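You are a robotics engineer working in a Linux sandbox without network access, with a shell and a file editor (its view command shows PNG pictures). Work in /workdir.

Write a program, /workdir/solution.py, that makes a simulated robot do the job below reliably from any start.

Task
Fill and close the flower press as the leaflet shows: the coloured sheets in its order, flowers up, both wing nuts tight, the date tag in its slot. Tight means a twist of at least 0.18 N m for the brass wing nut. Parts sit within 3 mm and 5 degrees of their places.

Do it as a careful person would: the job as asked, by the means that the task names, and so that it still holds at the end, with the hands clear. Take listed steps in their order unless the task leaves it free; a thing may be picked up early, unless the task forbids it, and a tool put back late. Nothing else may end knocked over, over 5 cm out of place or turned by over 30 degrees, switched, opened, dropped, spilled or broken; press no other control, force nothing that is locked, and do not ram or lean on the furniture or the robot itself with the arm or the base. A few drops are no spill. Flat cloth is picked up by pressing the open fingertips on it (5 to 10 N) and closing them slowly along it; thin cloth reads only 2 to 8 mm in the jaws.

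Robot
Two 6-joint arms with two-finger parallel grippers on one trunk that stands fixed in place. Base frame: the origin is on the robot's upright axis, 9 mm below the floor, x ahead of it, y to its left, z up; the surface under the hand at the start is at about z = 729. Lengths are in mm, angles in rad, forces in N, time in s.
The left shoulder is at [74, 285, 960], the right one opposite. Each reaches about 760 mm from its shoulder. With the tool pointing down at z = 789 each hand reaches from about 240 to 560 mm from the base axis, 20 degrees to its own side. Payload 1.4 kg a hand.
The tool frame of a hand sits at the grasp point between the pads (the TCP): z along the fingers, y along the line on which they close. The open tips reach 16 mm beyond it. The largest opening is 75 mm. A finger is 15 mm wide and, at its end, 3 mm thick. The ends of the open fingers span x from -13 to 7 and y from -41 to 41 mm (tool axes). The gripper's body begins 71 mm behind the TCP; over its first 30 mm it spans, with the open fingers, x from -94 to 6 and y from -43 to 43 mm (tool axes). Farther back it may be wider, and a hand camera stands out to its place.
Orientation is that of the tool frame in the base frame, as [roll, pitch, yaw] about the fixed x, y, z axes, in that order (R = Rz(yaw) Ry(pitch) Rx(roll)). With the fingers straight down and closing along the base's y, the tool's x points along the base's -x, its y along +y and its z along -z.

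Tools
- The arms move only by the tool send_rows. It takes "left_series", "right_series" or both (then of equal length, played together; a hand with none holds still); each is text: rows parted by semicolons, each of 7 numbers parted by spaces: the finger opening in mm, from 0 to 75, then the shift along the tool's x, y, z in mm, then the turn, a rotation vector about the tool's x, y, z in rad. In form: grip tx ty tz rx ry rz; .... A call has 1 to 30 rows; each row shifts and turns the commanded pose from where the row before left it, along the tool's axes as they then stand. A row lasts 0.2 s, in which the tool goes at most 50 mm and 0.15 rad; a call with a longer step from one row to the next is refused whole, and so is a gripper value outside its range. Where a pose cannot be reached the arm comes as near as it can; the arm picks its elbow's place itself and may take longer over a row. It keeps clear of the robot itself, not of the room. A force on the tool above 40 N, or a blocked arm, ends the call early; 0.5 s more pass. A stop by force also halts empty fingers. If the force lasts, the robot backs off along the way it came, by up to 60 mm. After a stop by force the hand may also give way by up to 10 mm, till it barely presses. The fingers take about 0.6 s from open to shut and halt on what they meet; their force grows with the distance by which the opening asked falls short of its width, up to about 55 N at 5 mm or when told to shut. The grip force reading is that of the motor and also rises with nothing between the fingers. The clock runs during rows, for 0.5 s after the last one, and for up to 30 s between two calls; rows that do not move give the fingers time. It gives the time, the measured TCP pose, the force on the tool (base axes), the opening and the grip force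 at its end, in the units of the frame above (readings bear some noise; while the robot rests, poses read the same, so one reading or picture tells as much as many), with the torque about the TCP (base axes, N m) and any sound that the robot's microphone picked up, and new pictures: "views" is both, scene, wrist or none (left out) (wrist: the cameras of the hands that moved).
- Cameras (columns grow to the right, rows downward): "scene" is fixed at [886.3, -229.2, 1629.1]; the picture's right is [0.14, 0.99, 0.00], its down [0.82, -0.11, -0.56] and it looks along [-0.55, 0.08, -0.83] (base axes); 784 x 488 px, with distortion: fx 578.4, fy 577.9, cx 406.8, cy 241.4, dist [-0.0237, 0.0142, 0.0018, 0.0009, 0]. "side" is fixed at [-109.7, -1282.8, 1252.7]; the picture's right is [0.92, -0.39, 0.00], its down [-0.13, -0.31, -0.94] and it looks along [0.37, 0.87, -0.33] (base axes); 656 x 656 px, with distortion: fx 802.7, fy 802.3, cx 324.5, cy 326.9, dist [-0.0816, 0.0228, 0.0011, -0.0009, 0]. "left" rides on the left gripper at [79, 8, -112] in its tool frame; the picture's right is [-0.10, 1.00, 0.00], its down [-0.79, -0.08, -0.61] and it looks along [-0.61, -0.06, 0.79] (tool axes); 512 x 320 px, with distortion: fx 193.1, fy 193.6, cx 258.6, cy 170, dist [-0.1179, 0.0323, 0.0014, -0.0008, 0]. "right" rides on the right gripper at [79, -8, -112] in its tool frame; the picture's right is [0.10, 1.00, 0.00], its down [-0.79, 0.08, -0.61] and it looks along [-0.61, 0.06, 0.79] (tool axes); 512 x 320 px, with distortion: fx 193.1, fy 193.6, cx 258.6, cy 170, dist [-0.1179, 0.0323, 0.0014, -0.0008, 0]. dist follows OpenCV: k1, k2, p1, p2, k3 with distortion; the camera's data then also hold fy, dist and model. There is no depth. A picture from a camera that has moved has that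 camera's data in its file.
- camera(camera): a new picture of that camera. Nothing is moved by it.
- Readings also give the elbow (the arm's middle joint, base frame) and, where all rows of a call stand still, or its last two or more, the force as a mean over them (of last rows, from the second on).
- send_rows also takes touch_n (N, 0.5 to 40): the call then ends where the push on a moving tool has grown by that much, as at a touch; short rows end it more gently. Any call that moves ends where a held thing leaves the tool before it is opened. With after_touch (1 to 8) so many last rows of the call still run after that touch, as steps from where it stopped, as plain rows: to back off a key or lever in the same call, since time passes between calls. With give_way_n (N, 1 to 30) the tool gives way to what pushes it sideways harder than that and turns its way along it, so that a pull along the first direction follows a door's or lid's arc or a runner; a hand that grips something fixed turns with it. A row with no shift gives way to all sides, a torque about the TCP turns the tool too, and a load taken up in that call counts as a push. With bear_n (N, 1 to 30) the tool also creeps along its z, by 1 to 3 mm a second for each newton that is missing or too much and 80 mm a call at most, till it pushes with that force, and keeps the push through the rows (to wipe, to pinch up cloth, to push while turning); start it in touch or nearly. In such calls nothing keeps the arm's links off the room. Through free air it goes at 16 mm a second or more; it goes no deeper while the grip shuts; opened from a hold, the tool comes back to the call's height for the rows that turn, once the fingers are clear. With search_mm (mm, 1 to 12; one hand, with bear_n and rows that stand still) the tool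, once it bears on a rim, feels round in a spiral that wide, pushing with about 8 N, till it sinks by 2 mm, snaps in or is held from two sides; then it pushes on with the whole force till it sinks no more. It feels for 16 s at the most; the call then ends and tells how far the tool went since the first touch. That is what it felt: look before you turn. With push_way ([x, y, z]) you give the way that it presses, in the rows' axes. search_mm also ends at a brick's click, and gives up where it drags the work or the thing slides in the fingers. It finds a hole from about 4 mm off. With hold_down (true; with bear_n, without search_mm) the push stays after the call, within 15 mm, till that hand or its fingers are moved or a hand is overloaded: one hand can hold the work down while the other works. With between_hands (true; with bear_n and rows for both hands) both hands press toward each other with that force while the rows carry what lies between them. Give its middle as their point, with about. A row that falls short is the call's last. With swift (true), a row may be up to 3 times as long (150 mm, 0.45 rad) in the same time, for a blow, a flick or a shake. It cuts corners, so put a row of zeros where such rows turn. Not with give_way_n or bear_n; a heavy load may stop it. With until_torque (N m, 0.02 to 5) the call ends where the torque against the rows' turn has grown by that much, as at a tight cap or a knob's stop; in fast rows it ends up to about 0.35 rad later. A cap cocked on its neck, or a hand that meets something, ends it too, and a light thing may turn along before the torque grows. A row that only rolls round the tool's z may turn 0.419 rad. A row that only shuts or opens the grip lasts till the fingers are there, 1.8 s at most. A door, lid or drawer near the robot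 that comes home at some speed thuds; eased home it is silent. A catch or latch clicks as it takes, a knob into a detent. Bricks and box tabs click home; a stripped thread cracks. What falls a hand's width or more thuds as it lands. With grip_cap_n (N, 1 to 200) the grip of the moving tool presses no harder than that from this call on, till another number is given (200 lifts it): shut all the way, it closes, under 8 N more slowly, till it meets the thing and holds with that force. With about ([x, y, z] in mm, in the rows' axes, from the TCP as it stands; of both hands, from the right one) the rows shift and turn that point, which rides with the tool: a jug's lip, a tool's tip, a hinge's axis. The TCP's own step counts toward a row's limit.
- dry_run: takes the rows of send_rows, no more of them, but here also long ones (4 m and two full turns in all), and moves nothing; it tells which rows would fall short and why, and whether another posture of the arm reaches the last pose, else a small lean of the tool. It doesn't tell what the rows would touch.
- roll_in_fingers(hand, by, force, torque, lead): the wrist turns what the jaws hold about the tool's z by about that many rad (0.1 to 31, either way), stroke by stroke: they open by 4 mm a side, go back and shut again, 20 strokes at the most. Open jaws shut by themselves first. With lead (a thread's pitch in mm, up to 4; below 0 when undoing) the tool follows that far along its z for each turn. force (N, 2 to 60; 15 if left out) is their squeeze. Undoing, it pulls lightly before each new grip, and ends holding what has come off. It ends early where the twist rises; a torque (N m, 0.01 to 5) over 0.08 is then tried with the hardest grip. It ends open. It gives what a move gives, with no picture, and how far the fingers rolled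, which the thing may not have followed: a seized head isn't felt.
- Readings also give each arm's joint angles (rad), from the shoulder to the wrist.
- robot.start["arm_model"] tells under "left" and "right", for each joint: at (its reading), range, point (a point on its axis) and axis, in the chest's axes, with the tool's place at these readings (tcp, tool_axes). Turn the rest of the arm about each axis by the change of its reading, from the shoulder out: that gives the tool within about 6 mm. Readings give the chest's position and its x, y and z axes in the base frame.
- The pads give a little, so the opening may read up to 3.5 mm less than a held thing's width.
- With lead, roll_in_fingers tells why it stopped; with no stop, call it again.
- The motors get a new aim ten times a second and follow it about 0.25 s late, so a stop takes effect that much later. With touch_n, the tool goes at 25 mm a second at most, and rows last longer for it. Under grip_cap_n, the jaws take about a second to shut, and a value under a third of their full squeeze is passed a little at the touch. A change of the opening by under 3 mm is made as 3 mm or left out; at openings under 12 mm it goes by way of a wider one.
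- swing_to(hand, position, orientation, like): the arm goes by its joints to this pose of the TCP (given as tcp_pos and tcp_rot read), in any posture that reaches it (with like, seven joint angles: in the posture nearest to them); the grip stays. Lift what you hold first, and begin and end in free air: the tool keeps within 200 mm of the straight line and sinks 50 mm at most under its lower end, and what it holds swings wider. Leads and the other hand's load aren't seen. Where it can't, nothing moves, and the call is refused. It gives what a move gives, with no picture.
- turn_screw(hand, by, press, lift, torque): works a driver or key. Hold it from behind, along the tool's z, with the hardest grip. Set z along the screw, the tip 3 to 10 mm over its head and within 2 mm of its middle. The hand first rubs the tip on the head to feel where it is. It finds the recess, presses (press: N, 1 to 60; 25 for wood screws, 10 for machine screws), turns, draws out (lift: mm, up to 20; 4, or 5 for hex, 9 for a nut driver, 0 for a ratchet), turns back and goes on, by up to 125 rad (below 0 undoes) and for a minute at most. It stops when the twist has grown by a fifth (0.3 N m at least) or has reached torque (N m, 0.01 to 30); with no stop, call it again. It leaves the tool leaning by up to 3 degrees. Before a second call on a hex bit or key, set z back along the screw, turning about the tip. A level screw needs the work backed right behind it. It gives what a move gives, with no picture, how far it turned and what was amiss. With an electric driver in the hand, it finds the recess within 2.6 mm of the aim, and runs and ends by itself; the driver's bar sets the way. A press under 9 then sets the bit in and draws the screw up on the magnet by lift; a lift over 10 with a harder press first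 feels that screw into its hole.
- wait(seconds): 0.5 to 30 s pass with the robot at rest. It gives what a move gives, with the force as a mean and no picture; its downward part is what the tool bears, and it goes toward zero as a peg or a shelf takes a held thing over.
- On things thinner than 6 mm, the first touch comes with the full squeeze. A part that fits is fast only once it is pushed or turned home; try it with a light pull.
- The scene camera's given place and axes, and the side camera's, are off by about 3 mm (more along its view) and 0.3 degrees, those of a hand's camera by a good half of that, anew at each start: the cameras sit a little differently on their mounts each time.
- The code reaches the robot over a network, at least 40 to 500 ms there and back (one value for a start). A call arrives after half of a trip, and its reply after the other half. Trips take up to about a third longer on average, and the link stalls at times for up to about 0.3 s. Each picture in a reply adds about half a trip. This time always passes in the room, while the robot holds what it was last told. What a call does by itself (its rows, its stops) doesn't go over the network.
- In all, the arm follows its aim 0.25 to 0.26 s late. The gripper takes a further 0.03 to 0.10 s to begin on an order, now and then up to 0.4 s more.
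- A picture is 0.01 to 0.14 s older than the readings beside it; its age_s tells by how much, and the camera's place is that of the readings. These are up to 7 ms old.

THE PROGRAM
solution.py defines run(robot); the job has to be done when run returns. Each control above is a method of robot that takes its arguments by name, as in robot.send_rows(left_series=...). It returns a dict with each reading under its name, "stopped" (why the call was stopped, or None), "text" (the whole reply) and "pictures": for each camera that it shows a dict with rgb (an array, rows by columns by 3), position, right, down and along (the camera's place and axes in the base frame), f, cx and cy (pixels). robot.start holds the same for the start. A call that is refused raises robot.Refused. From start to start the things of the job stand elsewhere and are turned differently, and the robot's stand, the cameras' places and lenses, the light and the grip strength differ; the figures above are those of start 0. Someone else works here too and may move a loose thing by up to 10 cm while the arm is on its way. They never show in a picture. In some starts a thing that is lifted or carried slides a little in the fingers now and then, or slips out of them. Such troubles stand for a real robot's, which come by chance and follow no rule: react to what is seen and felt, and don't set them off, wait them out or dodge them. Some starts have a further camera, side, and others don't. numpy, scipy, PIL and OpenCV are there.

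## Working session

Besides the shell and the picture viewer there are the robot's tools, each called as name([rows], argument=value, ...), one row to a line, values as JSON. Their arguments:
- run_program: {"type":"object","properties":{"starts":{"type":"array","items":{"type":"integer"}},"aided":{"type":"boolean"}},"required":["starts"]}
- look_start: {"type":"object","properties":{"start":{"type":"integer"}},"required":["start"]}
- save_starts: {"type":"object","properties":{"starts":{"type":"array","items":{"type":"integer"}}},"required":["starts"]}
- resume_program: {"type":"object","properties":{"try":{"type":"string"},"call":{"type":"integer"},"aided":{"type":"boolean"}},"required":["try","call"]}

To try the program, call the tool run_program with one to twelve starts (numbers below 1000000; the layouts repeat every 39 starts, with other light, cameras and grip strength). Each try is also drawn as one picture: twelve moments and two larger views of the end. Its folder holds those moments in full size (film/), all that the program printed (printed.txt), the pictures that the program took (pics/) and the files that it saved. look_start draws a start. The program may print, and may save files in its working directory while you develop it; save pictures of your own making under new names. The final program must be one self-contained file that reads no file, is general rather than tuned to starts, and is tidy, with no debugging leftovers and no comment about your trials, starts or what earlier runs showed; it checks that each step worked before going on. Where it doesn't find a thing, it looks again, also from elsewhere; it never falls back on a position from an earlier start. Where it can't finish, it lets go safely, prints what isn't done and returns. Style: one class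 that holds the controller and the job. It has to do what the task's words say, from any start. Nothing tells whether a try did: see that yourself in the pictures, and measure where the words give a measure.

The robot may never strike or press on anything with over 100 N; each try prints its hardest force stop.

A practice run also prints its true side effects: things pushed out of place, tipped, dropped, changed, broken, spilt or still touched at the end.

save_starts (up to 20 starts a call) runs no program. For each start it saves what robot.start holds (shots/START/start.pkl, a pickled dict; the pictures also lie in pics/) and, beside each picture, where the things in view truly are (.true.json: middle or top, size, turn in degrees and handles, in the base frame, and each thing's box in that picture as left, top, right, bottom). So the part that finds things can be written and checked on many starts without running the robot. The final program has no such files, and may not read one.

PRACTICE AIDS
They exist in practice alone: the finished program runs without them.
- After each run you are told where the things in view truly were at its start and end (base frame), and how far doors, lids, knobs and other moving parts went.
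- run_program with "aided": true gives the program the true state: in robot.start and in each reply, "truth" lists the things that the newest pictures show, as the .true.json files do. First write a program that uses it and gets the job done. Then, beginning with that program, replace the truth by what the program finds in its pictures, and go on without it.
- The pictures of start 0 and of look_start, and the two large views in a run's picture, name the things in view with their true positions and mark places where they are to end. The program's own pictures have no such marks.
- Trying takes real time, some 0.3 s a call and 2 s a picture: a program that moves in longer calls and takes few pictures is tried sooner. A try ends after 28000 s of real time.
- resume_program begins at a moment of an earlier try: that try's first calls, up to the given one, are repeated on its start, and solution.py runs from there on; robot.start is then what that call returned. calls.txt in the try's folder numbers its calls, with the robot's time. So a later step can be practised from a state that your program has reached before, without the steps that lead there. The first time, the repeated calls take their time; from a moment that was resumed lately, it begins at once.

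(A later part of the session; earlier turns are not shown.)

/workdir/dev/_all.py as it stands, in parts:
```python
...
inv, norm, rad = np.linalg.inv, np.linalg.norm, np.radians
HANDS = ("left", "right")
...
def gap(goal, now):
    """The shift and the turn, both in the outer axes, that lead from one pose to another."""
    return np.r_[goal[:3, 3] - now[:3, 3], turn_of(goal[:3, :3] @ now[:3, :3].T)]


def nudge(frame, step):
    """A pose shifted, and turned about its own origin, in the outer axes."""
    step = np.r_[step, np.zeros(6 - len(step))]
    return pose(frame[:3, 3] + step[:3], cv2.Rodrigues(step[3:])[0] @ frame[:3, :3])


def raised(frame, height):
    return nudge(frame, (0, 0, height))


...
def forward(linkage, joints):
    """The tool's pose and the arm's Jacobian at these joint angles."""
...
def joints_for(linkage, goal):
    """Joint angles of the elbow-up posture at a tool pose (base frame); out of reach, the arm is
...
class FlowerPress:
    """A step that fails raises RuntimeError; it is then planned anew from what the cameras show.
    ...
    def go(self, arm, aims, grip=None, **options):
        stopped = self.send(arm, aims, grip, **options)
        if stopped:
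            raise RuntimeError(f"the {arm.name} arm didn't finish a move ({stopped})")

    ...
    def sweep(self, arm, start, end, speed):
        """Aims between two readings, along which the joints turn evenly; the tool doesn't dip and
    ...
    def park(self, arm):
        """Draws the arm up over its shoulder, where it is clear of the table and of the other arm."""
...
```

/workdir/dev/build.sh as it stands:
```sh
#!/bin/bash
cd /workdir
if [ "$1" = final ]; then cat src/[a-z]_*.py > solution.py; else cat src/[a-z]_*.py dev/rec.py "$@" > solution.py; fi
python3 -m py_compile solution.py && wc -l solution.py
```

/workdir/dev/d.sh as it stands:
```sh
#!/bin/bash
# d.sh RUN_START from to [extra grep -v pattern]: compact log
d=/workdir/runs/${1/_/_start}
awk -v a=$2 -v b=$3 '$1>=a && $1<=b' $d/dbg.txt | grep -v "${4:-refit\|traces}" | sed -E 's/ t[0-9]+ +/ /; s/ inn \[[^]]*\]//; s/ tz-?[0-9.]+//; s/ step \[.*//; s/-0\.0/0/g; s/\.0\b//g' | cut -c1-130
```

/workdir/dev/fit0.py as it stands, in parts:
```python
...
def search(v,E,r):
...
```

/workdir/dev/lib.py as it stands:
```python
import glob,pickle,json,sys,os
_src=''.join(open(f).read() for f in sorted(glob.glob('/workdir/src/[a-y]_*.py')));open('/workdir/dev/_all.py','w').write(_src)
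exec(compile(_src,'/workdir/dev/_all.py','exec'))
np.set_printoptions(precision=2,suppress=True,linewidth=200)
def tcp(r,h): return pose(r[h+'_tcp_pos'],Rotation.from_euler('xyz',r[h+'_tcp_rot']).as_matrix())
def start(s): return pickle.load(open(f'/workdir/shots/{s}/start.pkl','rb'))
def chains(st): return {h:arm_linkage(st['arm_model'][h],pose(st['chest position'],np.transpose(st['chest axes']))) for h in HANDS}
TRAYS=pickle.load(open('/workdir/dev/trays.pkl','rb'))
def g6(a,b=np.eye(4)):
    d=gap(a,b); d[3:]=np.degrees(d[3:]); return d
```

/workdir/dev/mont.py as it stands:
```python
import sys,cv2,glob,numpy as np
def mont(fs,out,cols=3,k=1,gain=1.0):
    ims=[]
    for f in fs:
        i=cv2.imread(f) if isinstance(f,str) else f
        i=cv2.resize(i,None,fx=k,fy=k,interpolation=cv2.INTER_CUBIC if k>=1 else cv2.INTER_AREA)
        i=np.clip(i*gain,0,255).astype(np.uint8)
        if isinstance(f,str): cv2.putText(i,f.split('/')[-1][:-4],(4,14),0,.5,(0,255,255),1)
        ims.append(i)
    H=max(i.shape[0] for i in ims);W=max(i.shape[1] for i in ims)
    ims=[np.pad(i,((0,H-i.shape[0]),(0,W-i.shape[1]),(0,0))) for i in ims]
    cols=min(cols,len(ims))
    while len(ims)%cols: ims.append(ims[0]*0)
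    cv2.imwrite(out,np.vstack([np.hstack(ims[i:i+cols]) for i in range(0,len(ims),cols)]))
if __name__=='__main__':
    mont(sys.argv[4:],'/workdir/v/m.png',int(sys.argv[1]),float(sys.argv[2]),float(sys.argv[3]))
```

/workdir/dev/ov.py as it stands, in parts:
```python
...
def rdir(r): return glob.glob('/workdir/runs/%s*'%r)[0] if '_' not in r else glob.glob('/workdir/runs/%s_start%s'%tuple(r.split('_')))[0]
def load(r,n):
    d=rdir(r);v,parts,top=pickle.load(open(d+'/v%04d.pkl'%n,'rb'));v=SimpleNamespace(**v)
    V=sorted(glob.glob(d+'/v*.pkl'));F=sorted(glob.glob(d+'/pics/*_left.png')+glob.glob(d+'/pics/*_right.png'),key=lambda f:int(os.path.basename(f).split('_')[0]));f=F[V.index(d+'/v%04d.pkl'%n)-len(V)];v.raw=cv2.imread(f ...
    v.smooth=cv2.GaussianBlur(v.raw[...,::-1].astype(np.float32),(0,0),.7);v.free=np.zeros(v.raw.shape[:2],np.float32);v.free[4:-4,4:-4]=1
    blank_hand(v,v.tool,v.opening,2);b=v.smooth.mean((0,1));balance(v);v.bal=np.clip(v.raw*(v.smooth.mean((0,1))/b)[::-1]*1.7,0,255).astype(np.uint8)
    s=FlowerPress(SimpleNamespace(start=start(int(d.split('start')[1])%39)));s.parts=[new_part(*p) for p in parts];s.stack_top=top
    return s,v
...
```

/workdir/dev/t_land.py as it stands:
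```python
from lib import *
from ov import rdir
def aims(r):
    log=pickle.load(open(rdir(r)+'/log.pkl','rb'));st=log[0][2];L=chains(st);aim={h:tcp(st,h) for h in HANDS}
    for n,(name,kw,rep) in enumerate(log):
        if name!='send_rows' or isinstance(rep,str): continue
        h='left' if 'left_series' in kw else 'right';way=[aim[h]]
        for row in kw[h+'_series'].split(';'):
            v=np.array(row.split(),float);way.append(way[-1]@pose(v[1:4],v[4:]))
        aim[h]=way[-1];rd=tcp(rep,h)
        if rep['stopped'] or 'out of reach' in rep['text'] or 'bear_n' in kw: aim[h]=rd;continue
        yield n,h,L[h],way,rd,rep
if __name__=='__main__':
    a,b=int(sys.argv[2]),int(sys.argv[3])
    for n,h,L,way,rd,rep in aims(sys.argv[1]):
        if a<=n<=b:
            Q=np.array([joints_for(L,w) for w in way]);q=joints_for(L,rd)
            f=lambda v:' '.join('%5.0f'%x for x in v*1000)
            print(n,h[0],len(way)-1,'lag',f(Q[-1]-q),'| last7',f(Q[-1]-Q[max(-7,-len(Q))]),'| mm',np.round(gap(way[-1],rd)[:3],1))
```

```bash
cd /workdir/dev; cat > t_land3.py <<'E'
from t_land import *
for r in sys.argv[1:]:
    R=[];prev=None
    for n,h,L,way,rd,rep in aims(r):
        q=joints_for(L,rd);lag=gap(way[-1],rd);rad_=np.r_[(rd[:2,3]-L.points[0][:2]),0];rad_/=norm(rad_)
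        isl=len(way)==9 and abs(way[-7][2,3]-way[-1][2,3]-10)<3
        if isl and prev and prev[0]>=n-2 and prev[1]==h:
            d=(lag-prev[2])[:3];R.append((h=='left',q[2],d@rad_,np.cross(rad_,d)[2],d[2]))
        prev=(n,h,lag) if isl else None
    R=np.array(R)
    for side in(1,0):
        o=[]
        for lo,hi in((0,.9),(.9,1.3),(1.3,1.8),(1.8,3)):
            k=(R[:,0]==side)&(R[:,1]>=lo)&(R[:,1]<hi)
            o.append('%2d: %.1f %.1f %.1f'%(k.sum(),*np.sqrt((R[k,2:]**2).mean(0)/2)) if k.any() else ' '*15)
        print(r,'rl'[side],' | '.join(o))
E
python3 t_land3.py 015_46 016_39 017_39 019_44 019_46 019_47 023_48 023_72 024_49 024_50 024_55 024_58
```

```text
015_46 l 35: 1.3 0.7 1.5 |  3: 1.5 0.6 1.5 |  1: 0.5 0.0 0.3 |                
015_46 r  3: 1.0 0.4 1.2 |  3: 0.7 0.6 0.9 | 34: 0.6 0.8 0.7 |  6: 0.1 0.3 0.8
016_39 l                 |  2: 0.4 1.4 0.7 |                 |                
016_39 r  4: 0.6 0.4 1.2 |  1: 0.0 0.2 0.0 |  3: 0.4 0.4 0.2 | 30: 0.6 0.6 0.6
017_39 l                 |  1: 0.3 0.2 0.6 |                 |                
017_39 r                 |                 |  7: 0.5 0.9 0.7 | 11: 0.4 0.7 0.5
019_44 l                 |  1: 0.7 0.9 0.6 |  1: 0.2 0.3 1.1 |                
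019_44 r  9: 0.9 0.2 1.9 |  6: 0.4 0.4 0.6 | 15: 0.6 0.5 0.4 |  1: 0.3 0.3 0.5
019_46 l 13: 0.7 0.3 1.5 |  2: 0.5 0.3 0.7 |                 |                
019_46 r  2: 0.8 0.3 1.4 |  4: 0.2 0.3 0.6 | 22: 0.4 0.4 0.4 |  1: 0.4 0.3 0.6
019_47 l 11: 0.7 0.3 1.2 |                 |  9: 0.5 0.6 0.7 |                
019_47 r                 | 11: 0.6 0.5 1.0 | 17: 0.6 0.7 0.8 |  9: 0.5 0.5 0.7
023_48 l                 |                 |  1: 0.2 0.9 0.6 |                
023_48 r                 |                 |  1: 0.3 0.5 0.0 |  3: 0.7 0.2 0.6
023_72 l                 |                 |  1: 0.1 0.3 0.4 |                
023_72 r                 |                 |                 |  2: 0.1 0.2 0.5
024_49 l  3: 0.4 0.3 1.8 |  2: 0.2 0.7 0.7 |                 |                
024_49 r  3: 0.3 0.4 0.6 | 10: 0.5 0.4 0.4 |  1: 0.2 0.3 0.2 |                
024_50 l 12: 0.6 0.6 1.5 | 15: 0.9 0.8 0.7 |  3: 0.5 0.2 0.3 |  2: 0.4 0.3 0.2
024_50 r                 |  1: 0.1 0.1 0.3 | 15: 0.5 0.5 0.6 | 14: 0.5 0.5 0.5
024_55 l                 |  7: 0.6 0.4 0.7 |                 |  1: 0.1 0.1 0.0
024_55 r 60: 0.9 0.6 1.5 | 34: 0.6 0.5 0.9 |  5: 0.4 0.3 0.2 |                
024_58 l  6: 0.7 0.7 2.2 |                 |  1: 0.4 0.3 0.4 |                
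024_58 r  3: 0.6 0.2 1.2 |  3: 0.4 0.6 0.5 | 11: 0.6 0.4 0.5 |  1: 0.3 0.2 0.0
```

```bash
cd /workdir; cat > dev/exp11.py <<'E'

def experiment(robot):
    s = FlowerPress(robot); arm = s.arms[1]; s.park(s.arms[0]); L = arm.linkage; rng = np.random.default_rng(0)
    for q in ([0.66, 1.1, 0.68, 1.01, 1.16, -0.97],):
        T = raised(forward(L, np.array(q))[0], 0); T = nudge(T, (0, 0, 0))
        q = np.array(q); q[0] = 0.0; T = forward(L, q)[0]
        print(T[:3, 3])
        s.go(arm, s.sweep(arm, arm.aim, T, 200) + [T] * 3)
        J = forward(L, q)[1]
        def A(aim): a = nudge(raised(aim, 10), J @ (0.016, 0, 0, 0, 0.02, 0.03)); return [a, a] + [raised(aim, z) for z in (9, 6, 3, 0, 0, 0)]
        def B(aim): return A(aim)[:2] + [raised(aim, z) for z in (9, 7.5, 6, 4.5, 3, 2, 1, .5, 0, 0)]
        def C(aim): return A(aim)[:2] + [aim] * 4
        def jq(aim, d): return forward(L, joints_for(L, aim) + d)[0]
        w = np.array((0.016, 0.02, 0.04, 0.03, 0.02, 0.03))
        def D(aim): return [jq(aim, w * (1, -1, 1, -1, 1, 1) * k) for k in (1, 1, -.7, -.7, .5, .5, -.3, -.3, .15, 0, 0)]
        def E(aim): return A(aim) + [aim] * 8
        def F(aim): return [jq(aim, w * (1, -1, -1, -1, 1, 1) * k * .7) for k in (1, 1, .8, .6, .4, .2, 0, 0, 0)]
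        def G(aim): return [jq(aim, w * (1, -1.5, 1, -1, 1, 1) * k) for k in (1, 1, .8, .6, .4, .2, 0, 0, 0)]
        for name, f, amp in (('A0', A, 0), ('A', A, 1.5), ('B', B, 1.5), ('C', C, 1.5), ('D', D, 1.5), ('E', E, 1.5), ('F', F, 1.5), ('G', G, 1.5)):
            out = []
            for k in range(8):
                aim = nudge(T, rng.uniform(-1, 1, 3) * amp); s.go(arm, f(aim))
                out.append(np.r_[gap(aim, arm.read)[:3], 1000 * (joints_for(L, aim) - joints_for(L, arm.read))])
            out = np.array(out); print(name, 'mean', out.mean(0).round(1), 'sd', out.std(0).round(1))
        a = arm.read
        for k in range(6):
            s.go(arm, [arm.aim] * 2); print(gap(arm.read, a)[:3], end=' ')
E
dev/build.sh dev/exp11.py
```

```text
1719 solution.py
```

run_program(starts=[55])

```text
start 55: the program ran to its end; ended at 193 s after 72 calls; force stops 0; side effects: none; picture: runs/025_start55/film.png
truly, at the start (base frame, mm): corrugated spacer middle [327.0, 288.0, 750.0], turned -83.0 degrees; daisy blotter sheet middle [565.0, -177.0, 749.0], turned -83.0 degrees; corrugated spacer middle [416.0, 299.0, 750.0], turned -83.0 degrees; violet blotter sheet middle [386.0, -199.0, 749.0], turned -83.0 degrees; corrugated spacer middle [506.0, 310.0, 750.0], turned -83.0 degrees; poppy blotter sheet middle [654.0, -166.0, 749.0], turned -83.0 degrees; corrugated spacer middle [595.0, 320.0, 750.0], turned -83.0 degrees; fern blotter sheet middle [476.0, -188.0, 749.0], turned -83.0 degrees; corrugated spacer middle [563.0, 70.0, 750.0], turned -83.0 degrees; flower press top middle [645.0, 80.0, 754.0], turned -83.0 degrees; brass washer middle [360.0, 100.0, 749.0], turned -83.0 degrees; brass washer middle [373.0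, -9.0, 749.0], turned -83.0 degrees; date tag middle [367.0, 46.0, 763.0], turned -83.0 degrees; brass wing nut middle [434.0, -1.0, 746.0], turned -90.0 degrees; brass wing nut middle [306.0, 148.0, 746.0], turned 0.0 degrees; flower press base middle [479.0, 59.0, 775.0], turned -83.0 degrees
truly, at the end (base frame, mm): corrugated spacer middle [327.0, 288.0, 750.0], turned -83.0 degrees; daisy blotter sheet middle [565.0, -177.0, 749.0], turned -83.0 degrees; corrugated spacer middle [416.0, 299.0, 750.0], turned -83.0 degrees; violet blotter sheet middle [386.0, -199.0, 749.0], turned -83.0 degrees; corrugated spacer middle [506.0, 310.0, 750.0], turned -83.0 degrees; poppy blotter sheet middle [654.0, -166.0, 749.0], turned -83.0 degrees; corrugated spacer middle [595.0, 320.0, 750.0], turned -83.0 degrees; fern blotter sheet middle [476.0, -188.0, 749.0], turned -83.0 degrees; corrugated spacer middle [563.0, 70.0, 750.0], turned -83.0 degrees; flower press top middle [645.0, 80.0, 754.0], turned -83.0 degrees; brass washer middle [360.0, 100.0, 749.0], turned -83.0 degrees; brass washer middle [373.0, -9.0, 749.0], turned -83.0 degrees; date tag middle [367.0, 46.0, 763.0], turned -83.0 degrees; brass wing nut middle [434.0, -1.0, 746.0], turned -90.0 degrees; brass wing nut middle [306.0, 148.0, 746.0], turned 0.0 degrees; badge press lever middle [335.0, 591.0, 1076.0], turned to -0.0 degrees (shut 0.0, open 70.0)
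truly, parts that move: badge press lever turns from 0 (shut) to 70 (open) degrees: -0 at the start, -0 to -0 on the way, -0 at the end
[ 627.24 -266.52  852.67]
A0 mean [ 2.3  1.2  1.8  0.3 -0.9 -2.2 -6.4 -7.2 -7. ] sd [ 0.8  0.6  2.3  1.4  2.2 12.1  7.9  1.3  2.3]
A mean [ 1.4  1.6  0.7  0.7 -1.3  2.3 -7.1 -8.  -6.1] sd [ 1.4  0.4  2.9  0.8  3.8 10.2  6.7  1.   2.1]
B mean [ 1.9  2.4  2.7  2.  -4.2  1.  -7.2 -8.2 -3.6] sd [1.1 0.4 1.7 0.6 4.8 9.7 6.6 1.  2.2]
C mean [ 2.6  3.6  2.6  4.4  1.5 -9.9 -2.5 -7.1 -2.7] sd [1.  0.7 2.5 1.1 2.3 9.3 5.5 1.1 2.5]
D mean [  0.5   3.    0.9   5.5   5.8 -14.8   8.6   1.1   2.7] sd [ 1.6  0.7  2.2  1.1  3.4 10.2  4.8  1.7  1.1]
E mean [  2.5   3.7   2.9   5.2   4.1 -16.7   3.3  -5.   -3. ] sd [0.5 0.3 1.5 0.6 3.9 9.1 8.1 0.7 3.2]
F mean [-1.2  4.  -1.2  6.1  5.7 -7.6  8.9 -3.7 -1.2] sd [ 1.1  0.6  1.5  1.3  5.2 11.4  6.8  1.7  0.8]
G mean [ -1.2   4.4  -1.7   6.1  13.3 -20.9  18.7  -5.5  -2.3] sd [0.5 0.6 0.6 1.2 4.1 9.3 6.5 1.6 2.1]
[-0.2  0.   0. ] [-0.2  0.   0. ] [-0.2  0.   0. ] [-0.2  0.   0. ] [-0.2  0.   0. ] [-0.2  0.   0. ] calls 72 real 114 s, of it robot 113 s
```

```bash
cd /workdir/dev; cat > /tmp/x.py <<'E'
from t_land import *
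for r in ('024_49',):
  for side in HANDS:
    A=[(n,*g6(way[-1],rd)) for n,h,L,way,rd,rep in aims(r) if h==side and len(way)==9]
    for a in A[::max(1,len(A)//12)]: print(side[0],np.round(a,1))
A=np.array([(n,*(1000*(joints_for(L,way[-1])-joints_for(L,rd))),*gap(way[-1],rd)[:3]) for n,h,L,way,rd,rep in aims('025_55') if h=='right'])
for k in (1,5,6,7,8,9): print(k,' '.join('%.0f'%x if k<7 else '%.1f'%x for x in A[:,k]))
E
PYTHONPATH=. python3 /tmp/x.py
```

```text
Traceback (most recent call last):
  File "/tmp/x.py", line 1, in <module>
    from t_land import *
  File "/workdir/dev/t_land.py", line 1, in <module>
    from lib import *
  File "/workdir/dev/lib.py", line 3, in <module>
    exec(compile(_src,'/workdir/dev/_all.py','exec'))
    ~~~~^^^^^^^^^^^^^^^^^^^^^^^^^^^^^^^^^^^^^^^^^^^^^
  File "/workdir/dev/_all.py", line 12, in <module>
    import cv2
ModuleNotFoundError: No module named 'cv2'
```

```bash
cd /workdir/dev; cp /tmp/x.py x.py; python3 x.py
```

```text
l [86.   0.4 -1.8 -1.  -0.4 -0.4 -0.3]
l [95.   0.8 -1.  -3.3 -0.4 -0.  -0.7]
l [97.   1.6 -1.1  1.1 -0.5 -0.2 -0.4]
l [101.    0.8   0.2  -2.8  -0.3   0.1  -0.2]
l [138.   -0.1   0.5  -2.6  -0.2  -0.2  -0.5]
l [140.    0.5   1.6  -1.8  -0.2  -0.   -0.5]
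l [142.    0.4   1.1  -2.8  -0.3  -0.1  -0.4]
l [151.    0.3  -0.8  -2.5  -0.4   0.1  -0.5]
l [153.    0.9  -0.7  -2.5  -0.4  -0.1  -0.3]
l [155.    1.   -0.9  -2.4  -0.5  -0.   -0.5]
r [34.  -0.  -0.1 -4.   0.3  0.2  0.5]
r [47.   1.6  0.1 -1.9  0.6 -0.2  0.7]
r [64.  -0.2 -1.  -3.   0.4 -0.1  0.4]
r [79.  -1.  -0.4 -2.5  0.3  0.1  0.5]
r [119.   -1.9  -0.8  -2.    0.4   0.3   0.5]
r [125.   -0.2  -0.9  -1.6   0.4   0.1   0.4]
r [166.   -0.1  -2.2  -3.5   0.    0.    0.6]
r [201.   -2.2  -2.   -0.8   0.1   0.7   0.5]
r [223.   -0.4   0.   -2.4   0.5  -0.    0.5]
r [244.   -0.4  -1.6  -3.7   0.1   0.3   0.7]
r [268.    0.1  -1.6  -3.6   0.5  -0.1   0.6]
r [292.   -0.2  -1.6  -4.2   0.6   0.    0.9]
r [325.   -0.1  -2.5  -4.2   0.2   0.1   0.6]
r [349.    1.2  -2.   -5.    0.4   0.    0.7]
r [382.    1.5  -3.   -4.8  -0.   -0.1   0.6]
r [404.    1.   -2.8  -2.7   0.1   0.2   0.6]
1 -1 -0 0 -2 -1 1 0 2 2 1 -0 -0 -0 1 2 1 1 1 2 2 3 2 2 2 3 3 5 3 5 6 5 3 4 7 5 4 5 4 6 6 7 6 5 5 4 6 4 5 5 5 5 7 7 8 5 7 5 8 6 5 7 7 6 5 5 5 5 5 5 5 5
5 -11 -9 -8 -8 -8 -7 -7 -4 -7 -9 -8 -8 -8 -7 -6 -8 -10 -8 -7 -8 -8 -8 -8 -11 -7 -5 -7 -9 -7 -7 -7 -6 -7 -0 -3 2 1 3 2 1 2 -4 -4 -5 -6 -4 -5 -5 -7 -6 -6 -4 -4 -3 -3 -0 -3 -3 -3 -6 -6 -6 -7 -5 -7 -7 -7 -7 -7 -7 -7
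6 -10 -11 -6 -4 -9 -7 -4 -7 -8 -8 -8 -5 -9 -3 -4 -4 -8 -5 -6 -1 -5 -2 -6 -1 -2 -2 -5 -4 0 0 -1 -7 -4 2 1 2 2 4 2 4 4 -6 -6 -4 -1 2 -7 1 -4 -2 -1 -1 -0 -1 -2 -0 -2 -3 -2 -3 -2 -3 -2 -6 2 2 2 2 2 2 2
7 0.9 2.5 2.3 2.0 2.4 1.4 0.9 3.0 3.5 1.6 -1.6 2.4 2.3 2.0 2.9 1.4 0.3 1.7 1.2 2.6 -0.7 2.0 2.5 2.7 3.3 4.0 0.5 1.8 3.2 3.7 2.4 2.4 2.5 -1.4 3.4 -0.3 1.0 2.5 -0.6 -1.0 0.4 3.0 3.0 2.4 2.5 2.0 2.8 2.8 1.4 -1.0 -2.0 -1.3 -1.7 -0.4 1.4 -1.9 -2.3 -1.4 -1.0 -1.3 -0.9 -1.7 -0.4 -1.2 -2.1 -1.9 -1.9 -1.9 -1.9 -1.9 -1.9
8 1.0 1.1 1.4 0.1 0.6 1.6 1.2 1.8 2.1 1.9 1.0 1.1 1.0 1.8 2.0 1.9 1.8 1.9 2.0 2.3 2.8 2.2 2.5 2.8 3.0 2.6 3.6 3.4 4.2 4.9 3.9 2.8 3.2 4.2 3.1 1.9 2.7 2.2 3.1 3.4 3.4 3.9 3.7 3.9 3.4 4.0 3.0 3.9 3.9 3.7 3.8 4.7 4.7 5.1 3.3 3.9 3.3 4.9 4.1 3.7 5.2 5.0 4.6 3.4 4.1 4.1 4.1 4.1 4.1 4.1 4.1
9 1.6 3.9 3.0 0.3 1.0 -1.0 -1.7 4.7 4.3 -0.8 -3.2 2.3 2.7 4.1 4.2 -0.6 -3.3 2.4 0.9 2.8 -0.9 3.7 3.8 4.0 4.5 5.3 0.3 -1.5 5.6 5.5 1.2 1.8 2.8 -1.2 5.0 -0.5 2.0 3.2 -0.9 -1.6 0.8 1.9 3.8 1.8 3.1 0.0 4.5 4.8 3.3 -2.4 -1.1 -2.2 -2.1 0.8 1.7 -1.9 -2.3 -2.3 -2.2 -2.6 -1.3 -1.5 -1.4 -0.9 -1.9 -1.9 -1.9 -1.9 -1.9 -1.9 -1.9
```

```bash
cd /workdir/dev; cat > t_ins.py <<'E'
import re,glob,sys,numpy as np
from collections import defaultdict
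R=defaultdict(list)
for f in sorted(sum((glob.glob('/workdir/runs/%s*/dbg.txt'%a) for a in sys.argv[1:]),[])):
    L=open(f).read().split('\n');ins=False;nl=0
    for i,l in enumerate(L):
        if ' insert [' in l: ins=True;nl=0
        if '=====' in l or '!!' in l: ins=False
        if not ins: continue
        nl+=' look ' in l
        m=re.search(r'refit ([a-z ]+) \[([^]]*)\]',l)
        if m: name=m[1].split()[-1];p=np.array(m[2].split(),float)
        m=re.search(r'shift \[0.0 0.0 (-[\d.]+)',l)
        if m and i+1<len(L) and ' look ' in L[i+1]:
            nx=next(x for x in L[i+1:] if 'shift' in x or '!!' in x or x=='');ok='20.0]' not in nx.replace('-20.0','') and '!!' not in nx
            arm=78 if name in('sheet','spacer','top') else 17 if name=='tag' else 0
            yaw=(p[5]+90)%180-90
            fz=float(re.search(r'F \[\S+ \S+ (\S+)\]',L[i+1])[1])
            R[name].append('%s%.1f/%.1f%s'%('' if ok else '*',abs(p[0])+abs(np.radians(yaw))*arm,abs(abs(p[1])-(78 if name in('nut','washer') else 0)),'' if ok else '(F%.0f)'%fz))
            if ok: ins=False;R[name+'_n'].append(str(nl))
for k in sorted(R): print(k,' '.join(R[k]))
E
python3 t_ins.py 016 017 018 019 02
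```

```text
nut 0.6/0.1 0.6/0.4 *0.4/0.5(F3) 0.2/0.4 *0.5/0.1(F2) *0.5/0.1(F1) *0.0/0.4(F-0) 0.4/0.3 0.2/0.1 0.1/0.5 0.4/0.1 0.5/0.5 0.2/0.3 0.1/0.2 0.3/0.7 0.4/0.3 0.1/0.6 0.2/0.1 0.2/0.2 *0.2/0.0(F1) *0.2/0.4(F-0) 0.1/0.4 0.3/0.0 0.1/0.2 0.4/0.5 0.3/0.2 0.2/0.4 0.0/0.0
nut_n 2 7 9 2 4 2 5 2 3 2 6 2 6 2 3 8 6 2 2 2 3 4
sheet 0.3/0.2 0.3/0.3 0.8/0.7 0.6/0.1 0.5/0.4 0.6/0.5 0.5/0.3 0.2/0.6 0.3/0.6 0.4/0.1 0.2/0.3 0.4/0.0 0.3/0.2 0.2/0.6 0.5/0.2 0.7/1.0 0.2/0.4 0.6/0.1 0.3/0.1 0.3/0.4 0.2/0.3 0.5/0.2 0.7/0.1 0.2/0.3 *0.2/0.7(F2) 0.7/0.3 0.6/0.7 0.3/0.2 *1.0/1.2(F2) 0.7/0.7 0.8/0.2 0.5/0.3 0.2/0.1
sheet_n 4 3 6 6 4 2 5 3 3 2 3 4 4 3 11 8 3 2 7 2 4 3 5 3 12 4 4 10 7 4 6
spacer 0.6/0.2 0.2/0.4 *0.4/0.1(F3) *0.8/0.5(F3) 0.8/0.2 0.4/0.1 0.2/0.0 0.6/0.1 0.2/0.5 0.2/0.1 0.5/0.3 0.2/0.1 0.1/0.4 *0.1/0.1(F2) 0.3/0.3 0.3/0.2 0.4/0.6 *0.0/0.2(F2) *0.7/0.0(F-0) *0.4/0.7(F1) *0.3/0.4(F1) 1.1/0.3 0.5/0.7 1.0/0.9 0.4/0.2 0.5/0.1 0.6/0.5 0.7/0.9 0.6/0.5 *0.1/0.1(F2) 0.6/0.1 0.4/0.3 0.7/0.4 0.4/0.1 0.5/0.6 0.6/0.4 0.1/0.1 0.5/0.4 0.4/0.6 0.1/0.3 0.3/0.4 0.6/0.5 0.4/0.3 0.6/0.6 0.3/0.2 0.2/0.0 *0.1/0.6(F1) *0.1/0.7(F1) *0.9/0.0(F1) 0.5/0.8
spacer_n 3 5 13 2 2 2 6 3 2 4 2 9 5 3 21 5 8 5 7 3 7 2 7 3 4 3 4 4 4 2 2 3 5 4 2 3 3 2 17
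tag *0.4/0.9(F15) *1.1/1.2(F15) *0.6/1.0(F8) 0.2/0.5 *0.1/0.1(F16) *1.0/0.5(F22) *0.7/0.6(F23)
tag_n 2
top 0.4/0.3 0.4/0.2 0.9/0.9 0.2/0.0 0.3/0.0
top_n 5 2 7 4 3
washer 0.0/0.6 0.7/0.6 0.3/0.4 0.0/0.2 0.1/0.1 0.1/0.7 0.1/0.2 0.6/0.6 0.3/0.1 *0.7/0.1(F2) 0.0/0.1
washer_n 4 7 5 3 4 5 2 4 2 2
```

```bash
cd /workdir; dev/d.sh 024_55 393 482 | cut -c1-90 | head -75; dev/d.sh 024_55 402 410 XX | grep refit | head -20;  dev/d.sh 024_55 450 460 XX | grep refit | head
```

```text
393 look l [0.4 4 69.6 -90.3 11.4 0.5] n178 0.98 o65.8 F [6.5 -2.7 -2.1]
393 seated True [0.8 0.5 37.2 0 0 -0.4]
393 ===== top
393 approach left top [151.7 2.6 36.2 -119.7 0 -35] 0 [-92   0   0]
395 look l [153.5 2.6 67.4 -119.3 0.5 -35] n163 0.99 o0 F [-0.7 -0.3 1.1]
397 look l [151.6 2.8 51.6 -119.9 0.1 -34.5] n146 0.99 o0 F [1.5 -1.5 0.8]
397 shift [0 0 -18.4]
398 shift [-92 0 0]
399 shift [0 0 25]
400 ===== top
400 find top
402 look l [47.4 -2.2 90.8 -0.4 25.1 0] n288 0.91 o75 F [-0.1 -0.4 2.5]
404 look l [58.9 25.9 88.8 -59.9 24.5 -0.3] n240 0.80 o75 F [-0.1 0.6 1.4]
404 recognise True top [100.6 -8.4 10 0 0 -25.6] tilt 0
404 approach right top [98.7 -12.4 21.4 64.4 44 0] 74 
408 look r [102.3 -10.8 50.3 64.3 44.9 -0.1] n228 0.78 o74.5 F [-0.2 0.5 1.9]
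410 look r [101.3 -11.4 36.7 64.5 44.3 -0.1] n201 0.79 o74.5 F [-0.2 0.7 1.8]
412 look r [102.1 -10.9 36 64.4 44 -0.2] n196 0.78 o74.5 F [0.5 0.3 1.5]
414 look r [100.2 -10.9 34.5 64.7 43.7 -0.2] n186 0.75 o74.5 F [2.4 1.1 1]
416 look r [100.4 -10 36.5 64.3 44 -0.4] n199 0.78 o74.5 F [1.5 1.6 0.8]
418 look r [101.1 -10.1 37.8 64.8 44.1 0.1] n191 0.74 o74.5 F [-2.5 -1.5 2.1]
420 look r [101.5 -10.2 37.5 64.3 44.1 -0.2] n206 0.79 o74.5 F [0.1 0.3 1.5]
420 !! approach the right hand doesn't settle over the top
420 !! advance the right hand doesn't settle over the top
420 ===== top
420 approach right top [98.4 -12.2 21.4 64.7 44 0] 74 
422 look r [101.1 -10.7 46.9 64.5 43.9 -0.2] n225 0.79 o74.5 F [-1 0.2 1.9]
424 look r [100.6 -11 34.8 64.7 43.8 -0.2] n200 0.80 o74.5 F [1.9 1.5 1.8]
426 look r [101.5 -9.6 36.6 64.5 44.2 -0.2] n202 0.79 o74.5 F [0.5 0.6 1.7]
428 look r [100.9 -10.1 36.8 64.5 44.1 -0.3] n202 0.78 o74.5 F [1.5 1.4 1.2]
430 look r [100.7 -11.2 34.4 64.4 43.9 -0.2] n175 0.74 o74.5 F [-0.9 -0.1 1.4]
432 look r [101.7 -9.7 39 64.5 44.2 -0.1] n198 0.75 o74.5 F [-0.7 -0.4 1.5]
434 look r [98.8 -10.7 32.9 64.5 43.7 -0.3] n168 0.72 o74.5 F [1.2 2.3 0.1]
434 !! approach the right hand doesn't settle over the top
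434 !! advance the right hand doesn't settle over the top
434 ===== top
434 approach right top [98 -13 23.4 64.6 44 0] 74 
436 look r [102.3 -12.1 51.1 64.6 44.2 -0.1] n246 0.80 o74.5 F [-0.9 -1.2 1.8]
438 look r [99.1 -10.8 36.3 64.4 44 -0.2] n200 0.78 o74.5 F [2.1 1.2 0.4]
440 look r [101.4 -11.3 39.6 64.7 44.2 0.1] n196 0.74 o74.5 F [-1.8 -0.4 1.3]
442 look r [98.3 -11.7 35.8 64.7 43.7 -0.5] n201 0.79 o74.5 F [2.3 2.5 0.7]
442 shift [0 0 -12.4]
444 grip 0 59.6 27.2
445 look r [99.2 -11.4 26.8 64.8 44.2 -0.3] n82 0.74 o59.6 F [-1.9 -0.1 2.7]
445 shift [0 0 20]
447 look r [98.3 -12.3 33.9 64.5 43.4 -0.4] n105 0.72 o59.6 F [-1.2 -0.7 -3.6]
447 insert [0 -5.5 87.7 90 44 0]
449 look r [7.5 -4.2 103.7 90.2 43.4 0] n84 0.77 o59.6 F [0.4 -0.3 0]
451 look r [2.9 -3.3 92.7 89.9 44 0] n96 0.78 o59.6 F [-0.6 0.2 -0.2]
453 look r [2.7 -0.6 92.5 89.9 44 -0.1] n93 0.81 o59.6 F [-0.8 0.2 0.8]
455 look r [2.3 -2.3 91.2 90 43.9 -0.1] n99 0.80 o59.6 F [-0.3 -0.3 0.5]
457 look r [1.5 -2.8 90.1 89.9 43.9 -0.3] n102 0.79 o59.6 F [-3.4 -1.6 0.1]
459 look r [3 -0.9 91.9 90 44.1 0.1] n97 0.83 o59.6 F [-0.1 -0.1 1.3]
461 look r [3 -2.4 91.3 89.7 44 -0.1] n99 0.81 o59.6 F [1.1 1.8 0.8]
463 look r [2.9 -2.7 91.5 89.8 44 0.1] n96 0.79 o59.6 F [0.7 0.2 0.4]
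465 look r [2.4 -2.3 92 89.6 44 -0.3] n104 0.83 o59.6 F [2.6 1.3 0.7]
467 look r [3.5 -1.5 92.9 90 44 0.2] n95 0.79 o59.6 F [-1.2 -1.1 0.5]
469 look r [1.2 -1.2 90.4 89.7 44 -0.2] n97 0.79 o59.6 F [1.7 1.5 -0.2]
471 look r [3.3 -2.2 92.7 90 43.8 -0.2] n94 0.79 o59.6 F [-0.9 -0.2 1.1]
473 look r [3 -3 90.3 89.9 43.9 0] n101 0.79 o59.6 F [-1.2 -0.1 0.9]
473 !! insert the top doesn't go in
473 !! advance the top doesn't go in
475 look r [97.8 -9.6 50.6 64.1 44.2 -0.7] n132 0.75 o59.6 F [0.8 1 0.5]
477 look r [100.9 -10.5 36.6 64.4 44.1 -0.2] n111 0.76 o59.6 F [1.1 1 1]
477 shift [0 0 -9]
478 pre-open [101.6 -10.7 27.4 64.6 44.1 -0.2] F [0.4 0.6 1.7] T [08  0.05 07]
479 grip 69.6 69.7 0.1
479 shift [0 0 20]
480 ===== top
480 find top
404 refit top [100.6 -8.4 10 0.2 0 154.4] n148 1.00
404 refit top [100.5 -8.4 10.1 0.2 0 154.4] n150 1.00
404 refit top [100.5 -8.4 10.1 0.2 0 154.4] n150 1.00
404 refit top [95.2 -5.1 15.4 1.8 -3.8 157.3] n136 0.88
404 refit top [100.5 -8.4 10.1 0.3 0 154.4] n150 1.00
404 refit top [100.6 -8.4 10 0 0.2 -25.6] n150 1.00
404 refit top [100.5 -8.4 10.1 0 0.2 -25.6] n150 1.00
404 refit top [100.6 -8.4 10 0.2 0 154.4] n149 1.00
404 refit top [100.5 -8.4 10.1 0.2 0 154.4] n150 1.00
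404 refit top [100.5 -8.4 10.1 0.2 0 154.4] n150 1.00
404 refit top [100.5 -8.4 10.1 0.3 0 154.4] n150 1.00
404 refit top [100.5 -8.4 10.1 0 0.2 -25.6] n150 1.00
404 refit top [100.5 -8.4 10.1 0.3 0 154.4] n150 1.00
404 refit top [100.5 -8.4 10.1 0 0.2 -25.6] n150 1.00
404 refit top [100.6 -8.4 10 0 0 -25.6] n150 1.00
408 refit top [100.5 -8.3 10 0 0 -25.5] n85 0.94
408 refitW top [100.5 -8.3 10 0 0 -25.5] n85 0.94
410 refit top [100.4 -8.2 10 0 0 -25.4] n77 0.91
410 refitW top [100.4 -8.2 10 0 0 -25.3] n77 0.91
451 refit top [2.7 0 76 -0.2 -0.2 -0.1] n61 0.90
451 refitW top [2.7 -0.1 76.1 -0.2 -0.4 -0.1] n60 0.88
453 refit top [2.5 2.8 75.8 -0.1 -0.1 -0.1] n57 0.83
453 refitW top [2.5 2.8 75.8 -0.1 -0.1 -0.1] n58 0.85
455 refit top [2.1 1 74.5 -0.2 -0.2 0] n58 0.85
455 refitW top [2.1 1 74.5 -0.2 -0.3 0] n58 0.86
457 refit top [1.2 0.5 73.4 -0.2 0 -0.1] n57 0.84
457 refitW top [1.2 0.5 73.4 -0.2 -0.1 -0.1] n57 0.83
459 refit top [2.8 2.5 75.2 0 -0.4 0] n58 0.85
459 refitW top [2.8 2.4 75.2 0 -0.4 0] n57 0.84
```

```bash
cd /workdir; dev/d.sh 024_50 160 185 | cut -c1-90 | grep -v shift; dev/d.sh 024_50 291 318 "traces\|shift" | cut -c1-80 | head -60; cd dev; cat > x.py <<'E'
from lib import *
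from ov import rdir
log=pickle.load(open(rdir('024_50')+'/log.pkl','rb'))
for n in (166,772,786): print([l for l in log[n][2]['text'].split('\n') if not l.startswith(('left_','right_','chest'))])
E
python3 x.py
```

```text
160 look r [147.3 -245.3 32.1 89.7 0 0] n276 1.00 o65.8 F [0.4 0.6 1.5]
162 grip 0 51.8 5.3
163 look r [147.2 -244.9 20.5 89.9 0.2 0] n154 0.99 o51.8 F [-5.9 -1.7 1.8]
165 look r [147.1 -245 34.5 89.9 0.2 -0.2] n166 0.99 o51.8 F [-0.5 0.5 -2.1]
165 insert [0 -0.8 85.3 90 0 0]
166 !! insert the right arm didn't finish a move (stopped in row 13 (right hand): the held
166 !! advance the right arm didn't finish a move (stopped in row 13 (right hand): the hel
166 ===== blue sheet
166 find blue sheet
168 look r [48.6 -62.1 96.8 59.7 -0.5 0.2] n309 0.91 o75 F [-1.1 0.4 1.1]
170 look r [45.7 -79.5 95.1 -90.2 -0.1 -0.3] n306 0.87 o75 F [-0.2 -0.1 1]
170 recognise True blue sheet [78.1 -131.4 12.7 2 -0.8 2.4] tilt 2
173 look r [43.5 -125.8 73.8 90.2 44.6 -0.8] n316 0.94 o75 F [-0.9 -0.6 2.7]
173 recognise True blue sheet [78.2 -131.4 12.3 2.1 -0.5 2.4] tilt 2
173 approach right blue sheet [78.1 -132.3 23.3 92.4 0 0.5] 66 
175 look r [77.4 -131.1 53.4 92.3 0.3 1] n330 0.99 o65.9 F [-0.2 0.3 2.5]
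177 look r [79.2 -132.9 34.3 92.5 0 0.8] n293 1.00 o65.9 F [0.2 0.7 2.2]
179 look r [78.8 -132.4 33.4 92.2 0.1 0.8] n292 1.00 o65.9 F [-1.2 0 2]
181 grip 0 51.8 4.3
182 look r [77.8 -132.6 21.4 92.3 0.1 0.6] n161 0.98 o51.8 F [2.7 0.8 1.4]
184 look r [78.6 -132.1 37.8 92.4 0.2 0.7] n177 0.99 o51.8 F [1.5 1.1 -1.8]
184 insert [0 -0.4 85.3 90 -2.1 0]
291 look r [1.6 -2.1 69.5 90.1 12.1 0] n160 0.95 o73.8 F [0.6 0.1 -1.3]
291 refit top [-0.8 -0.5 41.6 -0.1 0.2 0.1] n109 0.93
291 refit top [-0.8 -0.1 41.2 0 0 0] n110 0.94
291 seated True [-0.8 -0.1 41.2 0 0 0]
291 ===== washer
291 approach left washer [-112.9 55.1 22 -90 0 0] 36 
294 look l [-111.9 56.2 44.2 -90.1 -0.1 0] n159 0.96 o35.7 F [-0.9 -0.1 1.6]
294 refit washer [-113.5 54.8 9 0 0 0] n50 1.00
294 refitW washer [-113.6 54.8 9 0 0 -1.5] n50 1.00
296 look l [-113.4 57.1 32.4 -90.1 0.4 0.2] n131 0.94 o35.7 F [0 1 0.8]
296 refit washer [-113.6 54.8 9 0 0 0] n47 0.93
296 refitW washer [-113.6 54.8 9 0 0 1.1] n48 0.95
298 look l [-114.3 57 33.1 -90.2 -0.1 0.3] n132 0.93 o35.7 F [-2.3 3.7 1.3]
298 refit washer [-113.4 54.9 9 0 0 -0.1] n50 1.00
298 refitW washer [-113.4 54.9 9 0 0 -1.3] n50 1.00
300 look l [-113.6 55.7 33.2 -90.1 0.1 0.2] n135 0.94 o35.7 F [-0.8 0.1 1.8]
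300 refit washer [-113.7 54.7 9 0 0 -0.1] n45 0.90
300 refitW washer [-113.7 54.7 9 0 0 -0.2] n45 0.90
303 grip 0 21.1 16.1
304 look l [-112.8 56 20.3 -90.3 0.3 0.3] n109 0.90 o21.1 F [0.6 -1 1.8]
306 look l [-113 56.5 36.3 -90.4 0.3 0.3] n137 0.95 o21.1 F [0.8 -1.6 -1.6]
306 refit washer [-113.1 55.1 25.1 0.1 0.3 -0.4] n20 0.80
306 refitW washer [-113.1 55.2 25 0 0.3 -0.4] n4 0.16
306 insert [0 78.2 87.3 -90 0 0]
308 look l [-2.9 78.7 101.2 -90.6 0.4 0.3] n197 0.95 o21 F [0.5 -1.8 1]
308 refit washer [-3 77.4 90 0 0.3 -0.6] n7 0.28
308 refitW washer [-3 77.4 90 0 0.3 -0.6] n6 0.18
308 !! insert the washer doesn't lie in the fingers as it should
308 !! advance the washer doesn't lie in the fingers as it should
310 look l [-113.2 56.5 45.3 -90 0.1 -0.1] n151 0.94 o21 F [-0.2 0.5 1]
312 look l [-112.7 56.9 32.2 -90.2 0 0.2] n130 0.93 o21 F [-1.1 1.4 2]
313 pre-open [-112.3 55.7 21.8 -90.2 0.1 0.5] F [-1.9 3.9 1.4] T [ 0.04 03  0.06
314 grip 31 31 0
315 ===== washer
315 find washer
['t: 370.4', "right joints allow a turn about the tool's z of: [3.316, -0.873]", 'stopped in row 13 (right hand): the held thing left the tool; the commanded pose is now the measured one']
['t: 1792.5', "left joints allow a turn about the tool's z of: [1.222, -2.793]", 'the left tool went since the first touch: [-0.6, -0.2, 0.1]']
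['t: 1828.1', "left joints allow a turn about the tool's z of: [1.222, -2.967]", 'the left tool went since the first touch: [-0.5, -0.2, 0.0]']
```

```bash
cd /workdir; dev/d.sh 024_50 341 380 "traces\|refitW\|look" | cut -c1-70 | tail -24; dev/d.sh 024_50 547 567 "traces\|refitW" | cut -c1-70 | tail -22;cd dev; python3 ov.py 024_50 z40 304 306 308 310 556 558 560 562
```

```text
349 refit washer [-113.2 -55.1 9 0 0 -0.1] n50 1.00
349 shift [0 0 -11.4]
352 grip 0 21.1 15.3
353 shift [0 0 20]
355 refit washer [-112.7 -55.3 23.6 -0.1 0.2 -0.1] n23 0.92
355 insert [-0.1 -78.2 87.3 60 0 0]
358 refit washer [0.3 -79.8 91.8 0.4 1 149.6] n18 0.72
360 refit washer [0.7 -78.9 77.2 0.1 0.5 149.9] n13 0.52
362 refit washer [-1.1 -77.5 71.6 0.5 0.5 150.2] n14 0.56
364 refit washer [-0.2 -78.7 78.1 0.1 0.7 150] n13 0.52
366 refit washer [-0.1 -80 78.9 0 0.7 149.8] n12 0.48
368 refit washer [-0.7 -77.9 74.6 0.3 0.2 150] n18 0.72
368 shift [0 0 -8.8]
370 refit washer [0.4 -78.4 68.9 0.3 0.3 149.9] n11 0.44
370 shift [0 0 20]
372 refit washer [1.5 -79.6 81 0.2 0.5 149.9] n9 0.36
372 !! insert the washer doesn't go in
372 !! advance the washer doesn't go in
377 shift [0 0 -11.6]
378 pre-open [-112.9 -53 26.3 -89.9 -0.1 0.3] F [-1.2 3.5 1.4] T [ 0.0
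379 grip 31.1 31.2 0
379 shift [0 0 20]
380 ===== washer
380 find washer
551 refit nut [-64.1 -119.2 0 0 0 -1.3] n50 0.82
551 shift [0 0 -17.3]
553 grip 0 29.8 16.2
554 look r [-63.9 -120.5 21.5 -1.4 11.8 -0.1] n132 0.90 o29.8 F [0.6 -
554 shift [0 0 20]
556 look r [-65 -119.6 40.8 -1.3 12.2 -0.3] n194 0.92 o29.8 F [0.2 -0.
556 refit nut [-65.1 -119.4 19.3 0.3 -0.3 -1.3] n12 0.30
556 insert [-1.9 -78 97.1 0 12 0]
558 look r [-3.5 -75.5 109.3 -0.1 15 -0.1] n340 0.98 o29.8 F [-0.7 0.9
558 refit nut [-1.4 -75.7 88.9 0 -0.5 0.2] n33 0.81
560 look r [6 -76.8 93.5 0.4 7.7 -0.3] n340 0.97 o29.8 F [0.4 0.5 2.7]
560 refit nut [2.4 -77.2 78.5 0 -0.3 0.1] n29 0.69
560 !! insert the nut doesn't go in
560 !! advance the nut doesn't go in
562 look r [-67 -120.7 47.7 -1.3 11.4 0.1] n209 0.94 o29.8 F [-1.3 0.1
564 look r [-65.8 -118.9 33.8 -1.4 12.1 -0.1] n171 0.92 o29.8 F [-2.1 
564 shift [0 0 -10.5]
565 pre-open [-64.7 -118.3 23.7 -1.4 12.2 -0.2] F [0.3 1.2 2.8] T [05 
566 grip 39.8 39.7 0.1
566 shift [0 0 20]
567 ===== nut
567 find nut
```

View /workdir/v/m.png

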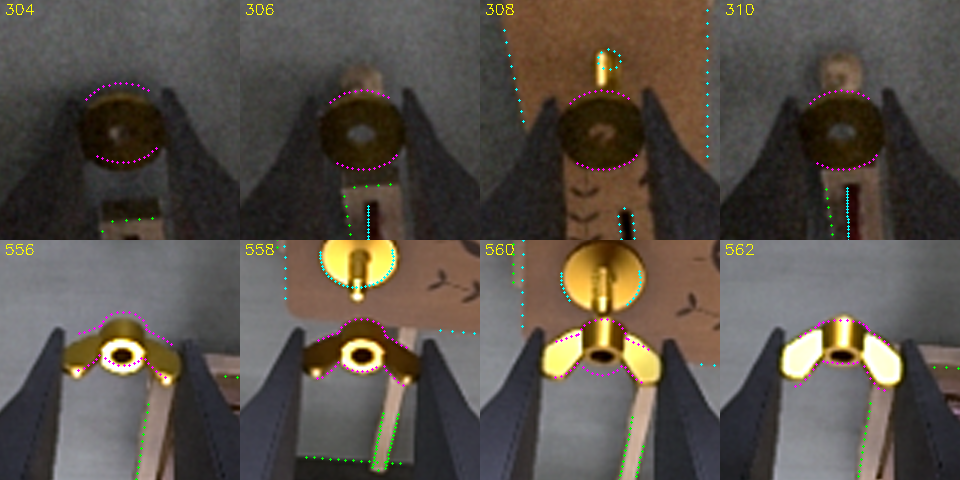

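```bash
cd /workdir/dev; grep "^411 .*look\|^407 .*look" ../runs/024_start49/dbg.txt; python3 ov.py 024_49 411
```

```text
407 t898  look r [-1.4 0.1 76.6 -89.8 -0.2 -9.1] n173 1.00 inn [0.1 -0.2 0.0] o51.4 F [-0.1 0.7 1.6] tz-0.03
411 t903  look r [-5.7 -0.4 65.4 -89.9 -0.1 -9.7] n185 0.91 inn [-3.7 -1.5 -1.8] o66.4 F [1.7 0.8 -1.4] tz0.04
```

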